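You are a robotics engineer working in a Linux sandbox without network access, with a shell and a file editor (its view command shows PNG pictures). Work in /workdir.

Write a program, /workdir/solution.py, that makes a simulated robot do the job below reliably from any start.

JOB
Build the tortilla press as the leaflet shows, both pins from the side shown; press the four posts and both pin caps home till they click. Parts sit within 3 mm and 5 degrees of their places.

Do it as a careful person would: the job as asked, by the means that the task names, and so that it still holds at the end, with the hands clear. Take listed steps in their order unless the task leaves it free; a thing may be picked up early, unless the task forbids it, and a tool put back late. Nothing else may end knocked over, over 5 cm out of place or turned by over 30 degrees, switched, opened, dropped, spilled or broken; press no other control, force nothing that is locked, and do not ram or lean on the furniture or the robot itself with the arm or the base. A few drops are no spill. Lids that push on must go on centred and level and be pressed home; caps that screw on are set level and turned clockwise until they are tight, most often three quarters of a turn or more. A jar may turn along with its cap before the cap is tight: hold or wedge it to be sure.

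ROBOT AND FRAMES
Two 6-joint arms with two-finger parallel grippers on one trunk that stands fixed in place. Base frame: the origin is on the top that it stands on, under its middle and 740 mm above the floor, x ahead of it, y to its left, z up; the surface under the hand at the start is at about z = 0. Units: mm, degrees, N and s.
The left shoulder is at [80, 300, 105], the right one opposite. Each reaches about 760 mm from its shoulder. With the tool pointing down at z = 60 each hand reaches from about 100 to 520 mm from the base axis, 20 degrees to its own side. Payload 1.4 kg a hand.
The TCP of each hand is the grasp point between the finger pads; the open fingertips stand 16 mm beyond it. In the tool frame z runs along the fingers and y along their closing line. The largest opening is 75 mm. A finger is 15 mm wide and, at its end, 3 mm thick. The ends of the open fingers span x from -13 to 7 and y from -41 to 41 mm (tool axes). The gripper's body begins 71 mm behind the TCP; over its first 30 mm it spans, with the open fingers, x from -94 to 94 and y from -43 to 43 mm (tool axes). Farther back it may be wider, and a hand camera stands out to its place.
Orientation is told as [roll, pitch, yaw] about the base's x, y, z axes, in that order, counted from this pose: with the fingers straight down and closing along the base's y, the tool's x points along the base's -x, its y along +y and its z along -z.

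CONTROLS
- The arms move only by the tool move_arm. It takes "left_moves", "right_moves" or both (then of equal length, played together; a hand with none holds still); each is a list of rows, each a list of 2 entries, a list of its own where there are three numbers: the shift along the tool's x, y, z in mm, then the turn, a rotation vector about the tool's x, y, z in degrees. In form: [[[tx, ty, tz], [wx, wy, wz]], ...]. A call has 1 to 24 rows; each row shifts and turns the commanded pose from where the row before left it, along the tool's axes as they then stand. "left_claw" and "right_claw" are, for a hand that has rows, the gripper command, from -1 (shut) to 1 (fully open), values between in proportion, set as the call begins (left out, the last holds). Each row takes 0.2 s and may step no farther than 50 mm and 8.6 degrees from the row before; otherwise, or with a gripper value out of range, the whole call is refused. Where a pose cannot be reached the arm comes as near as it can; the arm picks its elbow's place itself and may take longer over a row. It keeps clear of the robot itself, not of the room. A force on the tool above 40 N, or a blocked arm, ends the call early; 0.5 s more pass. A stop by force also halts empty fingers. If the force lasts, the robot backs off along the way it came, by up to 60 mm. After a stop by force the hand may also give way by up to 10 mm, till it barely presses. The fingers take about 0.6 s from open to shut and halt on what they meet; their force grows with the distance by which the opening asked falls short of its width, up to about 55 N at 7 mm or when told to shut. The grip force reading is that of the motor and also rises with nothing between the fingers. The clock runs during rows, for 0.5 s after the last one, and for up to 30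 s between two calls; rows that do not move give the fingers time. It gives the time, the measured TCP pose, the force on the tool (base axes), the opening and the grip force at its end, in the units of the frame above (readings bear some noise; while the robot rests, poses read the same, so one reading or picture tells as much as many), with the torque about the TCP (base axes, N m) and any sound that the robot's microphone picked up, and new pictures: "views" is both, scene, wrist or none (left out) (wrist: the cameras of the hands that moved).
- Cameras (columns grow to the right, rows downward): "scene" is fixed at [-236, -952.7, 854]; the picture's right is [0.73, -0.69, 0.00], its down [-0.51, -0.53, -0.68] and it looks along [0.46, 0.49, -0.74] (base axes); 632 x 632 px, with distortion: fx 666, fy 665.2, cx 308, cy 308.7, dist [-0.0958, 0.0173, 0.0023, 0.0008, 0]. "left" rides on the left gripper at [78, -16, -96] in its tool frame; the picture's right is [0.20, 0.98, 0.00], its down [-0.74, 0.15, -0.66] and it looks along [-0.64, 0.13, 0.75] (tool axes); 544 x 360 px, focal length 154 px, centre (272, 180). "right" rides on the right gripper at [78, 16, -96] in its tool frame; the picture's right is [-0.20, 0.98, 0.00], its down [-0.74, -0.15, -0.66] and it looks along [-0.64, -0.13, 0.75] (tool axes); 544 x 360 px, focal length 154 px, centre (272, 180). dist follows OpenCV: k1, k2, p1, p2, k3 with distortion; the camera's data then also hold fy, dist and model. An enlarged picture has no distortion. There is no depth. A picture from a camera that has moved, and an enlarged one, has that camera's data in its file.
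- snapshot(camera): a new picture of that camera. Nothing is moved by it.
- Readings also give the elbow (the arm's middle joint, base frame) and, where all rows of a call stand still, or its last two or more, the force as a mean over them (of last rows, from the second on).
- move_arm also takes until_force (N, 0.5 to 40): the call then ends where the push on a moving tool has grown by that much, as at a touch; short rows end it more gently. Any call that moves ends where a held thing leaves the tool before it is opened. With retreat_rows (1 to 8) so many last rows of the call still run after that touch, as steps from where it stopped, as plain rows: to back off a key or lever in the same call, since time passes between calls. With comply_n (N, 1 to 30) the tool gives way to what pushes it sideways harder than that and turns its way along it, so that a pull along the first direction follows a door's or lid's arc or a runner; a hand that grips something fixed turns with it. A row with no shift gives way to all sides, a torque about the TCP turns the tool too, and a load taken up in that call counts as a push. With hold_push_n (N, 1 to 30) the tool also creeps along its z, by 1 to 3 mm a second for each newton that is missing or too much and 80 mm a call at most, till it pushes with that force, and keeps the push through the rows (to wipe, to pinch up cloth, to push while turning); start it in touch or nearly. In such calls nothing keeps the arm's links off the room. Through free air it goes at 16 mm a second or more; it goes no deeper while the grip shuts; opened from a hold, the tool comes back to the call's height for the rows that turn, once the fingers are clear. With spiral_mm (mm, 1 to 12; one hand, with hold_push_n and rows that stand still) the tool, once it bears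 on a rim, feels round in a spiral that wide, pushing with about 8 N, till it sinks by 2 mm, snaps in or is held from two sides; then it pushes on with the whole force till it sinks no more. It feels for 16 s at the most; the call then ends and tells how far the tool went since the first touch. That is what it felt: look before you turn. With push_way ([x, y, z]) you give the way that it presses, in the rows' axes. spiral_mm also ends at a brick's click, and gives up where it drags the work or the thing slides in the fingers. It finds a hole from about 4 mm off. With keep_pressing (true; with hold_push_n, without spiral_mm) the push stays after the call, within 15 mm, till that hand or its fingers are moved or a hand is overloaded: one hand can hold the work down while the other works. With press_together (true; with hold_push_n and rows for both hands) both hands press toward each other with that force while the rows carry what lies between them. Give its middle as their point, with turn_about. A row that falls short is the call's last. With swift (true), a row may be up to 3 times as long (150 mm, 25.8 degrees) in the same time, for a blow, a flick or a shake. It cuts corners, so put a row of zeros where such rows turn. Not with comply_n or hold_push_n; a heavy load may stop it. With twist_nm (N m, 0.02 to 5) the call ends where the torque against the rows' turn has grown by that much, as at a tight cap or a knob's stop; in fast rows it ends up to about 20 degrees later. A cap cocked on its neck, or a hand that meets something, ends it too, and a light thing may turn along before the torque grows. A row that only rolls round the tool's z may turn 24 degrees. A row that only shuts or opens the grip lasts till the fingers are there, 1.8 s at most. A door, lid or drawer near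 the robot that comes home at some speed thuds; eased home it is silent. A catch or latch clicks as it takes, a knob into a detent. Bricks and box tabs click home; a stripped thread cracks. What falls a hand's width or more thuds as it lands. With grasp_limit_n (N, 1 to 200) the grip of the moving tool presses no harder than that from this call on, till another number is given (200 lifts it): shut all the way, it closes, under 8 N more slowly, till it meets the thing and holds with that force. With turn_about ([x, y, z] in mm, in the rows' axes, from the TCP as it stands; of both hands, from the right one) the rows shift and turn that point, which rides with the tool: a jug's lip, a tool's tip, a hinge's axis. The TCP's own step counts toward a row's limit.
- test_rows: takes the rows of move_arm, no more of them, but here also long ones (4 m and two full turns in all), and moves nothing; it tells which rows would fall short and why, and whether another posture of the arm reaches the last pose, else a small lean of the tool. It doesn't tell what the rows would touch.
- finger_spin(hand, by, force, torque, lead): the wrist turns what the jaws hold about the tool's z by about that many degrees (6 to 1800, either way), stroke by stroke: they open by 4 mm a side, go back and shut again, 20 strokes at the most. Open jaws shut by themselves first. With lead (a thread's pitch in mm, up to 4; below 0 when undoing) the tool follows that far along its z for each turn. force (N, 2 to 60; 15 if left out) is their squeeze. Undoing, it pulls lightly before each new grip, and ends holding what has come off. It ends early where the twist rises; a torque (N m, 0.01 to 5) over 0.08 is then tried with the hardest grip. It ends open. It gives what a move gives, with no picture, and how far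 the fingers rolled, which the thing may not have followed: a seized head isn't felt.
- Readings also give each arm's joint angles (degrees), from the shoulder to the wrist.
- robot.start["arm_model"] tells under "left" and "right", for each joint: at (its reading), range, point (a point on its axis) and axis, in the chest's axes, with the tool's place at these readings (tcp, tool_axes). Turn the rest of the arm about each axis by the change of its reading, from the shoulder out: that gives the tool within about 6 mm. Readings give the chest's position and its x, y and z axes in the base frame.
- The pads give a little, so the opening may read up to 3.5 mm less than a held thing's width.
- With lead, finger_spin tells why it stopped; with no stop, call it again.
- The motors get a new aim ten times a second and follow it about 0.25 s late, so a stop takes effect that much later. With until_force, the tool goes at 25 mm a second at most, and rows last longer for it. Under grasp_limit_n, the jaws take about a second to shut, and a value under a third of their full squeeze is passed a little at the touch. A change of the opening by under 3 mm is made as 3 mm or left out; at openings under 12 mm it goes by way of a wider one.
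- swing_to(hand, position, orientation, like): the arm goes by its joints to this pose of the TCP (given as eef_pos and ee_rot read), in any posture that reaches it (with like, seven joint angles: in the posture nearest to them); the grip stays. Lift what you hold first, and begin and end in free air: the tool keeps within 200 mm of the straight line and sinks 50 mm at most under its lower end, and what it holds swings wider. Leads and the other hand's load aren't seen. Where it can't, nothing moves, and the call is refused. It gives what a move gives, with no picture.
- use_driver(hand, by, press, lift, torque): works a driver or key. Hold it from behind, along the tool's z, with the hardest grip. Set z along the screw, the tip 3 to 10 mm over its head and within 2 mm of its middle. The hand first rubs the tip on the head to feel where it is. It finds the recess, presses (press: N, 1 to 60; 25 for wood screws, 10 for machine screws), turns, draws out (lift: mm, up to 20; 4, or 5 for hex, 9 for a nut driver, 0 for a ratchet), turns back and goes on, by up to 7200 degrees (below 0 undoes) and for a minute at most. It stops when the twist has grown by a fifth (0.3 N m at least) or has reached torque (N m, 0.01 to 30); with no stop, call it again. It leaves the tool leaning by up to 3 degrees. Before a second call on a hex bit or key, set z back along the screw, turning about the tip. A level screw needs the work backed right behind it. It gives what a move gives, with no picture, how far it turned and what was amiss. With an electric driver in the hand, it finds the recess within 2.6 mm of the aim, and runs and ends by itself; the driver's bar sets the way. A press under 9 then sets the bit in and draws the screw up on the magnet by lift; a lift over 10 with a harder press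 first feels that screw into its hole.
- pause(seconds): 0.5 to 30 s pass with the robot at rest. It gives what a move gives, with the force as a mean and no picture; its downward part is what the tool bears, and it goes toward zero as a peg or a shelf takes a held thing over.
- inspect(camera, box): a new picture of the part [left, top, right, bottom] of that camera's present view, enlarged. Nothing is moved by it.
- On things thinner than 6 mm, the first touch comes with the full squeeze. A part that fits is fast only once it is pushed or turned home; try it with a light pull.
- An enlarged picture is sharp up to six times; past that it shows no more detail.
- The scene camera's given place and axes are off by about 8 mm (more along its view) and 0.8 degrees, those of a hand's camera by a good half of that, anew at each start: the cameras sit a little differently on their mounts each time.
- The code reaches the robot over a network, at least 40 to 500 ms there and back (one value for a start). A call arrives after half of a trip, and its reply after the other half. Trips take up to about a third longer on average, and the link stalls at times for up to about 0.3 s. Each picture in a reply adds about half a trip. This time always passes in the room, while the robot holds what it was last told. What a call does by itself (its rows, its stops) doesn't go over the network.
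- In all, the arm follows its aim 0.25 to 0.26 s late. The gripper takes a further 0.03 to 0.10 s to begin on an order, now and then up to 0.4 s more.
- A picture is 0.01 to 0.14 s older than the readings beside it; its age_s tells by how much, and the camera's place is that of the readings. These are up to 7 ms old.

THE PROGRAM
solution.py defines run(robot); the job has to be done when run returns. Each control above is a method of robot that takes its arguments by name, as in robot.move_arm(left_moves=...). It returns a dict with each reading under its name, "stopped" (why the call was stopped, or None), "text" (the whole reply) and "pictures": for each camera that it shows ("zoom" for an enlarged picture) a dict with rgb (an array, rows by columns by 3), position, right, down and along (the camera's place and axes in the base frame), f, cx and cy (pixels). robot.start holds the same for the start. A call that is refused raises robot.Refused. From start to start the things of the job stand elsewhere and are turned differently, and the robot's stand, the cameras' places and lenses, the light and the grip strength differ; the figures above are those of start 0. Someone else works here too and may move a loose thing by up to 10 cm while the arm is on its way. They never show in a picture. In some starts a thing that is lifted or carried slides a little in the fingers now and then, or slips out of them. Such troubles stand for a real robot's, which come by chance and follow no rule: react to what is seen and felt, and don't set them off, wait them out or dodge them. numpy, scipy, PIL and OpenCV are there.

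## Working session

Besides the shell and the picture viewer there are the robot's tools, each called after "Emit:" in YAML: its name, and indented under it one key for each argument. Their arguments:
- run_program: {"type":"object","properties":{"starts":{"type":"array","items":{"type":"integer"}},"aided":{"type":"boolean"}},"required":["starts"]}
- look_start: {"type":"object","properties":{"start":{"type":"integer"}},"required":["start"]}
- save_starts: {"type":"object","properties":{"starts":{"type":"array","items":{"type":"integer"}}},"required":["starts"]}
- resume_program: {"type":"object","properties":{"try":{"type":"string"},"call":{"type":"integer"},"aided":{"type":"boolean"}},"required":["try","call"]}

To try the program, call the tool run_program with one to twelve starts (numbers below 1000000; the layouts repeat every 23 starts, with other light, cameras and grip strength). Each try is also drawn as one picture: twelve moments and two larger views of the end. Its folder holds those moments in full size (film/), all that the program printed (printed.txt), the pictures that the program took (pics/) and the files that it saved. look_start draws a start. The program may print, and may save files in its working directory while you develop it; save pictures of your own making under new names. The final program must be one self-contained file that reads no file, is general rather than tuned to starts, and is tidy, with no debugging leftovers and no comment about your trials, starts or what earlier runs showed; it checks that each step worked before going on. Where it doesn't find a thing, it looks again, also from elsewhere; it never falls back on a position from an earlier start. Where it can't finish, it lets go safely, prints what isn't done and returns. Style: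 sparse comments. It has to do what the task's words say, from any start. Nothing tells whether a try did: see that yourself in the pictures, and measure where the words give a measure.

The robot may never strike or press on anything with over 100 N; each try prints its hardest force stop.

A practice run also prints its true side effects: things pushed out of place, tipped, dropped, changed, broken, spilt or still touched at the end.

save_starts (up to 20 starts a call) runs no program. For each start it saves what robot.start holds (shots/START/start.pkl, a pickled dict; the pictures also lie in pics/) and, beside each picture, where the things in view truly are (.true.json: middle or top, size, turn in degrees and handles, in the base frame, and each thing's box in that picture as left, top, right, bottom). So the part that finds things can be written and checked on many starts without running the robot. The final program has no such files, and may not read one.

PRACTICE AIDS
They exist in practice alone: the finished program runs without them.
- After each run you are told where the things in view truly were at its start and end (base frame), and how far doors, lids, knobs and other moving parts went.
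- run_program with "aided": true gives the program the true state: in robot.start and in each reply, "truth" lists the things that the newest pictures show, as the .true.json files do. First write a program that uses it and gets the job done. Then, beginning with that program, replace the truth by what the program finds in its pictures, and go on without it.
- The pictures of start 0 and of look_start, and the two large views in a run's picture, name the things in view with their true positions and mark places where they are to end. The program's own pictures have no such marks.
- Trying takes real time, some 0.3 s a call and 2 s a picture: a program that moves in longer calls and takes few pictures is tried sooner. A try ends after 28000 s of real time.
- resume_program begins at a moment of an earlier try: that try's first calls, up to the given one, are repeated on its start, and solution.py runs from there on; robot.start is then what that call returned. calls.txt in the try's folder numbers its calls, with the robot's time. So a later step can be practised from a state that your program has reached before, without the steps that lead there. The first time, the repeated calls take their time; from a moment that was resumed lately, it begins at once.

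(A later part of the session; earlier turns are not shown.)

```bash
cd /workdir; wc -l src/*.py; ls; ls dev | head -80
```

```text
    68 src/a_geom.py
    50 src/b_kin.py
   236 src/c_shapes.py
   246 src/d_vision.py
   230 src/e_arm.py
   391 src/f_cell.py
   400 src/g_find.py
   178 src/h_plan.py
   558 src/i_job.py
     9 src/j_run.py
  2366 total
dev
pics
runs
shots
solution.py
src
start0
all0.jpg
all1.jpg
b.sh
c.py
cal1.py
cal2.py
cal3.py
cal_-10.pkl
col.py
data.py
dims.py
f1.py
f2.py
f3.py
f4.py
f4.sh
f5.py
f6.py
f7.py
f8.py
f9.py
fake.py
fk.sh
full.py
hooks.py
lay2.py
leaf.jpg
lg.sh
m1.py
m2.py
m3.py
m4.py
m5.py
m6.py
m7.py
o.jpg
off.py
ov.py
p1.py
p2.py
p3.py
p4.py
p5.py
p6.py
pk.py
pl.py
probe_base.py
ps.py
q1.py
q2.py
q3.py
q4.py
q5.py
q6.py
q7.py
q8.py
r101.py
r24.py
r24b.py
r45.py
r45b.py
rp.py
rv.py
s1.py
s2.py
sm.py
src_029
src_030
src_039
sub.py
t1.pkl
t1.py
t2.py
t3.py
t4.py
t5.pkl
t5.py
t6.py
t7.py
tm.py
```

```bash
cd /workdir; cat src/i_job.py
```

```text
ROUND, SPINS = ("pin", "cap"), range(-45, 46, 15)
FIRM = 38.0


class Missing(Trouble):
    """A part was not found in a whole search."""


class Builder:
    def __init__(self, cell):
        self.cell, self.survey = cell, Survey(cell)
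        self.base = next(t for t in self.survey.missing if t.name == "base")
        self.failed, self.aimed, self.taken, self.pins, self.caught = [], None, None, {}, False

    def find(self, name):
        """The nearest loose part of that name; it is looked for if none is known."""
        for again in (True, False):
            parts = [t for t in self.cell.named(name) if not t.built]
            if parts and self.base in self.cell.things:
                return min(parts, key=lambda t: np.linalg.norm(t.middle() - self.base.middle()))
            if again:
                self.survey.run(("base", name))
        raise Missing(f"the {'base' if parts else name} cannot be found")

    def bar(self, name):
        return next((t for t in self.cell.named(name) if t.built), None) or self.find(name)

    @staticmethod
    def holds(arm):
        return arm.width - 5 < arm.gap < arm.width + 3

    def check_grip(self, arm):
        if not self.holds(arm):
            raise Lost(arm.held)

    def prepare(self):
        for arm in self.cell.arms:
            found = self.cell.find_fingers(arm)
            self.cell.park(arm)
            if not found:
                self.cell.find_fingers(arm)
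        self.survey.run(PARTS, thorough=True)
        self.find("base")

    def withdraw(self):
        """Empties the hands and takes them out of the way."""
        for arm in self.cell.arms:
            arm.aim, part = arm.read, arm.held
            if part and part.built:
                self.let_go(arm, self.taken[1], self.base, None)
            elif part:
                self.put_back(arm)
                arm.held = None
                self.survey.forget(part)
            if arm.hand.T[2, 3] < 150:
                arm.lift(45)
        for arm in self.cell.arms:
            self.cell.park(arm)

    def put_back(self, arm):
        """Returns a part to where it was taken from, or else sets it down below the hand, as long as it is held."""
        tool, opening = self.taken
        if arm.gap > 5:
            arm.lift(55)
        if arm.gap > 5:
            try:
                self.cell.park(self.cell.other(arm))
                self.cell.travel(arm, backed(tool, 40))
            except Trouble:
                tool = shift(0, 0, -self.cell.drop(arm.held)) @ arm.hand.T
        for height, pace in ((10, 12), (0, 4)):
            if arm.gap > 5:
                arm.glide(backed(tool, height), pace, touching=not height)
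        if arm.gap > 5:
            self.let_go(arm, opening, None, None)

    def recover(self, trouble):
        """Gives up what is no longer certain, and looks for it anew."""
        self.failed += [self.aimed] * bool(self.aimed)
        self.aimed = None
        self.withdraw()
        if isinstance(trouble, Lost):
            thing = trouble.thing
            thing.built &= thing.name not in BARS or BARS[thing.name].x in self.pins
            self.survey.forget(self.base if thing.built else thing)
        if isinstance(trouble, Missing):
            for thing in [t for t in self.cell.things if not t.built and t.name not in ("base", "leaflet")]:
                self.survey.forget(thing)
        self.survey.run()
        self.find("base")

    def pick(self, part, step, lift):
        """Takes a part, unless a close look shows that the plan does not suit it."""
        cell, arm, g, planned = self.cell, step.arm, step.grasp, part.T
        on_part = inv(part.T) @ step.source[1] @ g.T
        resting = [part.parent, part] if part.parent else [part]
        self.aimed = arm, part.T @ on_part
        cell.park(cell.other(arm))
        cell.travel(arm, backed(part.T @ on_part, 40), g.opening)
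        for height in (22, 22, None):
            aimed = inv(arm.hand.T) @ part.T
            cell.observe(arm, resting, part.corners(), 45 if part.parent else 14)
            distance, angle = apart(planned @ on_part, part.T @ on_part)
            if distance > 12 or angle > 12 or not arm.can_hold(part.T @ on_part):
                return False
            distance, angle = apart(aimed @ on_part, inv(arm.hand.T) @ part.T @ on_part)
            if distance < 4 and angle < 3 or height is None:
                break
            arm.settle(backed(part.T @ on_part, height))
        arm.settle(backed(part.T @ on_part, 18))
        arm.settle(part.T @ on_part, 8, 2)
        arm.set_gap(0)
        self.taken = arm.hand.T, g.opening
        slip = (inv(arm.hand.T) @ part.T @ on_part)[:3, 3]
        arm.held, arm.width = part, g.width
        arm.grip = arm.first_grip = shift(slip[0], 0, slip[2]) @ inv(g.T)
        part.parent = part.floor = None
        self.check_grip(arm)
        if lift:
            arm.lift(lift)
            arm.loosen(2 * (part.name in BARS))
            self.check_grip(arm)
        return True

    def let_go(self, arm, opening, parent, floor):
        part, arm.held = arm.held, None
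        part.parent, part.floor, part.doubt = parent, floor, Part.PUT
        arm.set_gap(opening)
        arm.lift(40)
        part.level()

    def put_down(self, part, step):
        cell, arm, (station, target) = self.cell, step.arm, step.target
        floor, was = apply(target, part.shape.corners())[:, 2].min(), self.base.T
        cell.travel(arm, shift(0, 0, 40) @ target @ inv(arm.grip))
        for height in (8, None):
            self.check_grip(arm)
            if station.on:
                cell.observe(arm, [self.base], np.vstack([part.corners(), apply(target, part.shape.corners())]), 45)
                target, was = self.base.T @ inv(was) @ target, self.base.T
            if height:
                arm.settle(shift(0, 0, height) @ target @ inv(arm.grip), 12)
        arm.glide(shift(0, 0, -0.8) @ target @ inv(arm.grip), 3, touching=True)
        self.let_go(arm, step.grasp.opening, station.on, floor)

    def vacant(self, part, poses, margin):
        """Which of the poses leave room all round the part, on whatever it would lie."""
        P = np.vstack([part.shape.corners(), part.shape.edges[::25, :3]]) @ poses[:, :3, :3].transpose(0, 2, 1) + poses[:, None, :3, 3]
        floor, room = P[..., 2].min(), np.full(P.shape[:2], np.inf)
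        P[..., 2] = floor + 5
        for thing in [t for t in self.cell.things if t is not part] + [self.cell.stand]:
            for solid in thing.shape.solids:
                if apply(thing.T, solid.corners)[:, 2].max() > floor + 3:
                    room = np.minimum(room, solid.distance(apply(inv(thing.T), P)))
        return room.min(1) > margin

    def post_stations(self, post):
        width, height, _ = POSTS[post.name]
        standing = [flat(x, y, yaw, DECK) for x, y in ((-25, -55), (-25, 0), (-25, 55), (25, -55), (25, 55)) for yaw in range(0, 180, 20)]
        lying = [flat(0, y, yaw, DECK + z) @ pose(rot(turn)) @ shift(0, 0, -height / 2) for y in (-50, 0, 50)
                 for z, turn, step in ((8, 90 * X, 20), (width / 2, 90 * Y, 30)) for yaw in range(0, 360, step)]
        poses = self.base.T @ np.array(standing + lying)
        return [Station([T, T @ HALF_TURN], on=self.base) for T in poses[self.vacant(post, poses, 10)]]

    def table_stations(self, part):
        """Free places among the known things where a large part can be laid down, turned."""
        known = ConvexHull(np.vstack([t.corners()[:, :2] for t in self.cell.things])).equations
        grid, out = table_grid(15), []
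        grid = grid[((grid[:, :2] @ known[:, :2].T + known[:, 2]).max(1) < -40) & (np.linalg.norm(grid - part.T[:3, 3], axis=1) < 260)]
        for yaw in range(0, 360, 30):
            poses = np.array([flat(x, y, yaw) for x, y, _ in sorted(grid, key=lambda p: np.linalg.norm(p - part.T[:3, 3]))])
            for margin in (18, 8):
                poses_left = poses[self.vacant(part, poses, margin)]
                while len(poses_left):
                    T = poses_left[0]
                    out.append(Station([T], cost=apart(T, part.T)[0] / 150 + (margin < 18)))
                    poses_left = poses_left[np.linalg.norm(poses_left[:, :3, 3] - T[:3, 3], axis=1) > 70]
        return out

    def plan(self, part, grasps, stations):
        """The fingers turn a round part freely about its axis, and they right a post that lies askew."""
        poses = spun(part.T, SPINS) if part.name in ROUND else [part.T]
        if part.name in POSTS and part.floor is None:
            poses = [part.T @ pose(rot(Z * turn)) for turn in range(-20, 21, 10)]
        return Planner(self.cell, part, grasps, [Station(poses), *stations], self.failed).solve()

    def look_closely(self, part):
        arm = self.cell.overlook(part.middle(), 280)
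        if arm:
            part.doubt = np.maximum(part.doubt, Part.PUT)
            self.cell.observe(arm, [part.parent, part] if part.parent else [part], part.corners(), 45)

    def fetch(self, part, grasps, stations, goal, lift=38):
        """Takes up a part, if need be by way of other places, till a hand holds it as its goal needs."""
        for _ in range(9):
            try:
                step, *later = self.plan(part, grasps, [*(stations(part) if lift else []), goal])
            except Trouble:
                self.look_closely(part)
                raise
            if self.pick(part, step, lift):
                self.aimed = step.arm, step.target[1] @ step.grasp.T
                if not later:
                    return step
                self.put_down(part, step)
        raise Trouble(f"the {part.name} cannot be taken in the right way")

    def miss(self, part, seat, point=(0, 0, 0)):
        """How far a point of the part is from where it is in the seat, in the axes of the base."""
        return apply(inv(self.base.T) @ part.T, point) - apply(seat, point)

    def fit_post(self, name, side):
        cell, base, (width, height, x) = self.cell, self.base, POSTS[name]
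        post = self.find(name)
        seat = shift(x, side * POST_Y, DECK - SOCKET_DEPTH)
        step = self.fetch(post, post_grasps(width, height), self.post_stations, Station(
            [base.T @ seat, base.T @ seat @ HALF_TURN], [(0, 0, 45)], price=lambda arm, tools: (tilt_of(tools) / 9) ** 2))
        arm = step.arm
        if step.target[1][:3, 0] @ base.T[:3, 0] < 0:
            seat = seat @ HALF_TURN

        def above(z):
            return base.T @ shift(0, 0, z) @ seat @ inv(arm.grip)

        def off_centre():
            return np.abs(self.miss(post, seat)[:2]).max()

        def look():
            cell.observe(arm, [base], apply(base.T @ seat, [(0, 0, 15), (0, 0, 60)]), 70)

        cell.travel(arm, above(45))
        self.check_grip(arm)
        look()
        for _ in range(14):
            for _ in range(3):
                arm.arrive(above(SOCKET_DEPTH + 4), 12 * Z)
                if off_centre() < 1.2:
                    break
            self.check_grip(arm)
            look()
            if off_centre() < 1.3:
                arm.glide(above(6), 4, touching=True)
                if self.miss(post, seat)[2] < SOCKET_DEPTH - 4.5:
                    break
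                look()
        else:
            raise Trouble(f"the {name} does not find its socket")
        if not cell.press({arm: (above(0), apply(base.T @ seat, 0 * Z), -Z)}):
            raise Trouble(f"the {name} does not click")
        self.let_go(arm, step.grasp.opening, base, None)
        cell.things.remove(post)
        base.shape = base.shape.joined(post.shape, seat)

    def look_at_press(self, arm, *parts):
        cell, base = self.cell, self.base
        focus = np.vstack([t.corners() for t in (base, *parts, arm.held) if t])
        cell.observe(arm, [base, *parts], base.corners(), 10, cell.witness(None, base, focus, 10))

    def crookedness(self, part):
        """How far the hole of the lid or lever is off along the press, and its free end across."""
        bar = BARS[part.name]
        return np.array([self.miss(part, bar.seat, bar.x * X)[0], self.miss(part, bar.seat, -bar.x * X)[1]])

    def roll_in(self, arm, part):
        """Brings a bar between its posts, rolled, so that one lower edge goes in first and guides the other."""
        base, bar = self.base, BARS[part.name]

        def edge(side):
            return np.array([88 * np.sign(bar.x), -15 * side, bar.z - 12 - bar.seat[2, 3]])

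        def poised(aside, height, roll=12):
            return shift(0, aside * side, 27 + height) @ bar.seat @ about(edge(side), bar.pitch * Y) @ about(edge(side), roll * side * X)

        def tool(T):
            return base.T @ T @ inv(arm.grip)

        def look(T):
            self.check_grip(arm)
            self.look_at_press(arm)
            log('  roll', part.name, side, self.miss(part, T, edge(side)).round(1), self.miss(part, T, -edge(side)).round(1), arm.force)
            return self.miss(part, T, edge(side))

        slacks = {}
        for side in (-1, 1):
            slacks[side] = arm.chain.slack(arm.joints_for(tool(poised(0, 0))))
        side = max(slacks, key=slacks.get)
        self.cell.travel(arm, tool(shift(*bar.hover) @ bar.seat))
        look(shift(*bar.hover) @ bar.seat)
        ready, dipped = poised(4.5, bar.clear), poised(4.5, -4.5)
        for _ in range(4):
            for _ in range(6):
                for _ in range(3):
                    arm.arrive(tool(ready), base.T[:3, :3] @ (0.4 * bar.hover[0], 0, 10))
                    if (np.abs(self.miss(part, ready, edge(side))) < (1, 1.6, 3)).all():
                        break
                if (np.abs(look(ready)) < (1.3, 2, 3)).all():
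                    break
            arm.glide(tool(dipped), 6, touching=True)
            off = look(dipped)
            if off[2] < 5:
                extra = shift(0, -off[1], -max(off[2], 0))
                arm.trace([tool(extra @ T) for T in (dipped, poised(-4, -4.5), poised(-3.5, -5.5, 0), poised(-1, -14, 0))], 4)
                if look(poised(0, -14, 0))[2] < 7:
                    return
            arm.glide(tool(ready), 6, touching=True)
        raise Trouble(f"the {part.name} does not go between its posts")

    def set_down(self, arm, part, opening):
        base, bar, fix = self.base, BARS[part.name], np.zeros(2)
        scale = (0.3 if bar.x in self.pins else 1, 0.65)
        for _ in range(4):
            for _ in range(4):
                turn = about(bar.x * X, -np.degrees(fix[1] / bar.x / 2) * Z)
                arm.glide(base.T @ shift(fix[0], 0, 0.3) @ bar.seat @ turn @ inv(arm.grip), 3, touching=True)
                if np.abs(self.crookedness(part) * scale).max() < 0.7:
                    break
                fix = np.clip(fix - self.crookedness(part) * 0.8, -5, 5)
            self.check_grip(arm)
            self.look_at_press(arm)
            log('  set', part.name, fix.round(1), self.crookedness(part).round(1), self.miss(part, bar.seat).round(1), arm.force)
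            if np.abs(self.crookedness(part) * scale).max() < 1.1:
                break
        self.let_go(arm, opening, base, None)
        part.doubt = np.array([2, 2, 2, 1, 1, 1.0])
        self.look_at_press(arm, part)

    def lay(self, name):
        """Lays the lid or the lever between its posts, or puts it straight if it lies there already."""
        base, bar, part = self.base, BARS[name], self.bar(name)
        for tries in range(4):
            off = np.abs(self.miss(part, bar.seat, bar.x * X))
            inside = (off < (9, 3, 5)).all() and apart(part.T, base.T @ bar.seat)[1] < 8
            log('  lay', name, off.round(1), self.crookedness(part).round(1))
            if inside and (np.abs(self.crookedness(part)) < np.add((1.6 + (bar.x in self.pins), 2.6), 0.4 * tries)).all():
                part.built = True
                return
            goal = Station([base.T @ bar.seat], [(0, 0, 40), base.T[:3, :3] @ bar.hover], price=lambda arm, tools: (tilt_of(tools) / 30) ** 2)
            step = self.fetch(part, fitting(part.shape, bar_grasps(*bar.hold)), self.table_stations, goal, 0 if inside else 38)
            if not inside:
                self.roll_in(step.arm, part)
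            self.set_down(step.arm, part, step.grasp.opening)
        raise Trouble(f"the {name} does not lie straight")

    def review(self, name):
        """Takes a new look at the lid or the lever, and puts it straight if need be."""
        cell, part = self.cell, self.bar(name)
        for arm in cell.arms:
            cell.park(arm)
        arm = part.built and cell.overlook(self.base.middle(), 290)
        if arm:
            part.doubt = np.array([1.5, 2.5, 0.5, 0.3, 0.3, 1.2])
            self.look_at_press(arm, part)
        self.lay(name)

    def round_stations(self, part):
        out = []
        rest = shift(0, -30) @ about((0, 7.6, -8.9), -4 * X) if part.name == "pin" else np.eye(4)
        levels = {0: [(x, y) for x in (-80, 0, 80) for y in (-140, 140)]}
        if part.name == "cap":
            levels[DECK + PLATE] = [(x, y) for x in (-35, 35) for y in (-50, 50)]
        for z, spots in levels.items():
            poses = self.base.T @ np.array([flat(x, y, yaw, z + 8.9) @ rest for x, y in spots for yaw in range(0, 360, 30)])
            out += [Station(spun(T, SPINS), cost=1.0 * (z > 0), on=self.base) for T in poses[self.vacant(part, poses, 14)]]
        return out

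    def axle_station(self, seat, side, way, sight=1.0, alone=False):
        """A pin or cap at its seat, coming from one side; the hand's camera should look along it."""
        T, out = self.base.T @ seat, side * self.base.T[:3, 1]

        def price(arm, tools):
            ray = tools[..., :3, :] @ arm.mount[:, 3] - (T[:3, 3] - 40 * out)
            askew = np.degrees(np.arccos(ray @ out / np.linalg.norm(ray, axis=-1)))
            corners = tools[..., None, :3, :] @ np.column_stack([Planner.EXTREMES[:, :3], np.ones(4)])[:, :, None]
            beyond = (Planner.EXTREMES[:, 3] - (corners[..., 0] - self.base.T[:3, 3]) @ out).max(-1)
            fits = (arm.sign * out[1] > 0) & ((sight == 0) | (np.abs(tools[..., :3, 1] @ out) < 0.5)) & (alone | (beyond < -2))
            return np.where(fits, sight * (askew / 45) ** 2, np.inf)

        return Station(spun(T, range(-45, 46, 5)), [way * out, way * out + 35 * Z], -12 * out * (not alone), price=price)

    def spin_of(self, step, seat):
        return seat @ pose(rot(Y * rotvec((self.base.T @ seat)[:3, :3].T @ step.target[1][:3, :3])[1]))

    def look_at_pin(self, arm, seat, eye, play):
        cell, base, pin = self.cell, self.base, arm.held
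        self.check_grip(arm)
        focus = np.vstack([pin.corners(), apply(base.T @ seat, (0, 8, 0))])
        witness = cell.witness(eye, base, focus, 70) or eye and cell.witness(None, base, focus, 80)
        cell.observe(arm, [base], focus, 60, witness, play)
        if witness:
            arm.first_grip = arm.grip
        log('  pin', self.miss(pin, seat).round(1), self.miss(pin, seat, 84 * Y).round(1), arm.force, base.T[:2, 3])

    def aim_pin(self, arm, seat):
        """Puts the tip before the hole. The hand's own camera cannot see the pin's slope, so the other hand watches."""
        cell, base, pin = self.cell, self.base, arm.held
        play = Cell.IN_HAND * (1, 1, 1, 1, 0.45, 1)

        def at(out, up=0):
            return base.T @ shift(0, -out, up) @ seat @ inv(arm.grip)

        cell.travel(arm, at(92, 35))
        self.check_grip(arm)
        shaft = np.vstack([apply(T, np.outer(range(40, 76, 5), Y)) for T in (pin.T, at(85) @ arm.grip)])
        ways = [unit(base.T[:3, :3] @ (x, y, -0.55)) for x in (-1, 1) for y in (-0.9, 0, 0.9)]
        eye = cell.overlook(shaft.mean(0), 330, ways, [cell.other(arm)], (shaft, pin))
        self.look_at_pin(arm, seat, eye, play)
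        arm.glide(at(92))
        for tries in range(10):
            arm.arrive(at(81), -12 * base.T[:3, 1])
            self.look_at_pin(arm, seat, eye, play)
            if all(np.hypot(*self.miss(pin, seat, y * Y)[::2]) < most + 0.15 * tries for y, most in ((84, 1.2), (0, 1.8))):
                break
        return eye

    def slide_pin(self, arm, seat, eye, goal):
        """Moves the pin along the line it is on, wiggling where it sticks, till it stands so far out; true if it does."""
        base, pin, axes = self.base, arm.held, self.base.T[:3, :3].T
        out, stalls = -self.miss(pin, seat)[1], 0
        length, start, read = out - goal, arm.aim, arm.read
        end = start @ inv(arm.aim_for(arm.hand.T)) @ arm.aim_for(shift(*length * axes[1]) @ arm.hand.T)
        while (out - goal) * np.sign(length) > 4 + stalls / 2:
            if stalls == 5:
                return False
            gone = (arm.read - read)[:3, 3] @ axes[1] / length
            stride = min(abs(out - goal) + 1.5, 10 if stalls else 17)
            if stalls:
                arm.send(arm.steps([between(start, end, gone - 2 / abs(length))], 5), touching=True)
                arm.wiggle(between(start, end, gone + stride / abs(length)), (0.7 + 0.8 * stalls) * axes[::2])
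            else:
                arm.send(arm.steps([between(start, end, gone + stride / abs(length))], 5), touching=True)
            base.doubt = np.array([2, 4, 0.2, 0.15, 0.15, 1.5])
            self.look_at_pin(arm, seat, eye, np.zeros(6))
            before, out = out, -self.miss(pin, seat)[1]
            stalls = 0 if (before - out) * np.sign(length) > 0.45 * stride else stalls + 1
        return True

    def fit_pin(self, name):
        """Puts a pin most of the way through; the rest is done together with its cap."""
        if self.failed:
            self.review(name)
        base, pin, x = self.base, self.find("pin"), BARS[name].x
        seat = shift(x, -POST_Y - 15.6, BARS[name].z)

        def inside():
            return all(np.hypot(*self.miss(pin, seat, y * Y)[::2]) < 12 for y in (0, 84)) and self.miss(pin, seat)[1] > -66

        started = inside()
        step = self.fetch(pin, pin_grasps(), self.round_stations, self.axle_station(shift(0, -16) @ seat, -1, 70, alone=True), 0 if started else 38)
        arm, seat = step.arm, self.spin_of(step, seat)
        eye = None if started else self.aim_pin(arm, seat)
        try:
            if not self.slide_pin(arm, seat, eye, 16):
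                self.slide_pin(arm, seat, eye, 90)
                raise Trouble("the pin does not go through")
        finally:
            if inside():
                pin.T = base.T @ shift(0, self.miss(pin, seat)[1]) @ seat
                self.let_go(arm, step.grasp.opening, base, None)
            elif self.holds(arm):
                arm.glide(shift(*-15 * base.T[:3, 1]) @ arm.hand.T, 5, touching=True)
        pin.built, self.pins[x] = True, pin

    def plan_backing(self, pin, home, cap, goal):
        """Chooses how a hand bears against the pin's head so that it and the hand at the cap leave each other room."""
        back = self.axle_station(home, -1, 30, 0)
        back.force, goal.force = FIRM * self.base.T[:3, 1], -FIRM * self.base.T[:3, 1]
        for part, grasps, station, opposite in ((cap, cap_grasps(), goal, back), (pin, head_pushes(), back, goal)):
            step = Planner(self.cell, part, grasps, [station] * 2).solve()[0]
            opposite.helper = station.postures(step.arm, step.target[1] @ step.grasp.T)
        return step.arm, self.spin_of(step, home) @ step.grasp.T

    def fit_cap(self, name):
        cell, base, cap, x, z = self.cell, self.base, self.find("cap"), BARS[name].x, BARS[name].z
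        pin = self.pins[x]
        seat, home = shift(x, POST_Y + 18, z), shift(x, -POST_Y - 15.6, z)
        goal = self.axle_station(seat, 1, 25)
        goal.opening = 25
        backer, bearing = self.plan_backing(pin, home, cap, goal)
        step = self.fetch(cap, cap_grasps(), self.round_stations, goal)
        arm, seat = step.arm, self.spin_of(step, seat)

        def at(out, up=0):
            return base.T @ shift(0, out, up) @ seat @ inv(arm.grip)

        def look():
            self.check_grip(arm)
            focus = np.vstack([cap.corners(), apply(base.T @ seat, (0, -10, 0))])
            cell.observe(arm, [base], focus, 70, cell.witness(None, base, focus, 80))
            log('  cap', self.miss(cap, seat, -9 * Y).round(1), arm.force, backer.force, base.T[:2, 3])

        def backing_at(out, up=0):
            return base.T @ shift(0, -out, up) @ bearing

        def pressed_home():
            for _ in range(10):
                arm.arrive(at(16), 12 * base.T[:3, 1])
                look()
                if np.hypot(*self.miss(cap, seat, -9 * Y)[::2]) < 1.6:
                    break
            arm.glide(at(5), 3, touching=True)
            way = base.T[:3, 1]
            if cell.press({arm: (at(0), apply(base.T @ seat, 0 * Y), -way), backer: (backing_at(0), apply(base.T @ home, -8 * Y), way)}):
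                return True
            base.doubt = np.array([3, 4, 0.2, 0.15, 0.15, 1.5])
            arm.glide(at(20), 5, touching=True)

        cell.travel(arm, at(28, 35))
        look()
        arm.glide(at(28))
        behind = max(9 - self.miss(pin, home)[1], 25)
        cell.travel(backer, backing_at(behind, 30), 0)
        for up in (0, None):
            cell.observe(backer, [base], pin.corners(), 70, cell.witness(None, base, pin.corners(), 80))
            if up is not None:
                backer.settle(backing_at(behind, up), 8, 2)
        backer.glide(backing_at(0), 4, touching=True)
        pin.T = base.T @ home
        try:
            cap.built = any(pressed_home() for _ in range(4))
        finally:
            span = apart(arm.hand.T, backer.hand.T)[0]
            backer.glide(backing_at(25), 8, touching=True)
            self.caught = apart(arm.hand.T, backer.hand.T)[0] < span + 10
            log('  span', apart(arm.hand.T, backer.hand.T)[0] - span)
            if cap.built:
                self.let_go(arm, goal.opening, base, None)
            else:
                arm.glide(at(28), 8, touching=True)
        if self.caught:
            raise Trouble(f"the {backer.side} hand is caught on the pin and stays there")
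        if not cap.built:
            raise Trouble("the cap does not click")
        backer.lift(35)

    def steps(self):
        """The leaflet's steps in their order."""
        out = [("finding the parts", self.prepare, ())]
        out += [(f"the {label} {name}", self.fit_post, (name, side)) for name in POSTS for label, side in (("left", 1), ("right", -1))]
        for name in BARS:
            out += [(f"the {name}", self.lay, (name,)), (f"the {name}'s pin", self.fit_pin, (name,)),
                    (f"the {name}'s cap", self.fit_cap, (name,)), (f"the check of the {name}", self.review, (name,))]
        return out

    def attempt(self, action, arguments=(), recovering=True):
        self.failed, patience, trouble = [], 12, None
        while patience > 0 and not self.caught:
            try:
                if trouble and recovering:
                    self.recover(trouble)
                action(*arguments)
                self.aimed = None
                return True
            except Exception as error:
                print(f"Trouble: {error}.")
                trouble, patience = error, patience - (6 if isinstance(error, Missing) else 1)
        return False
```

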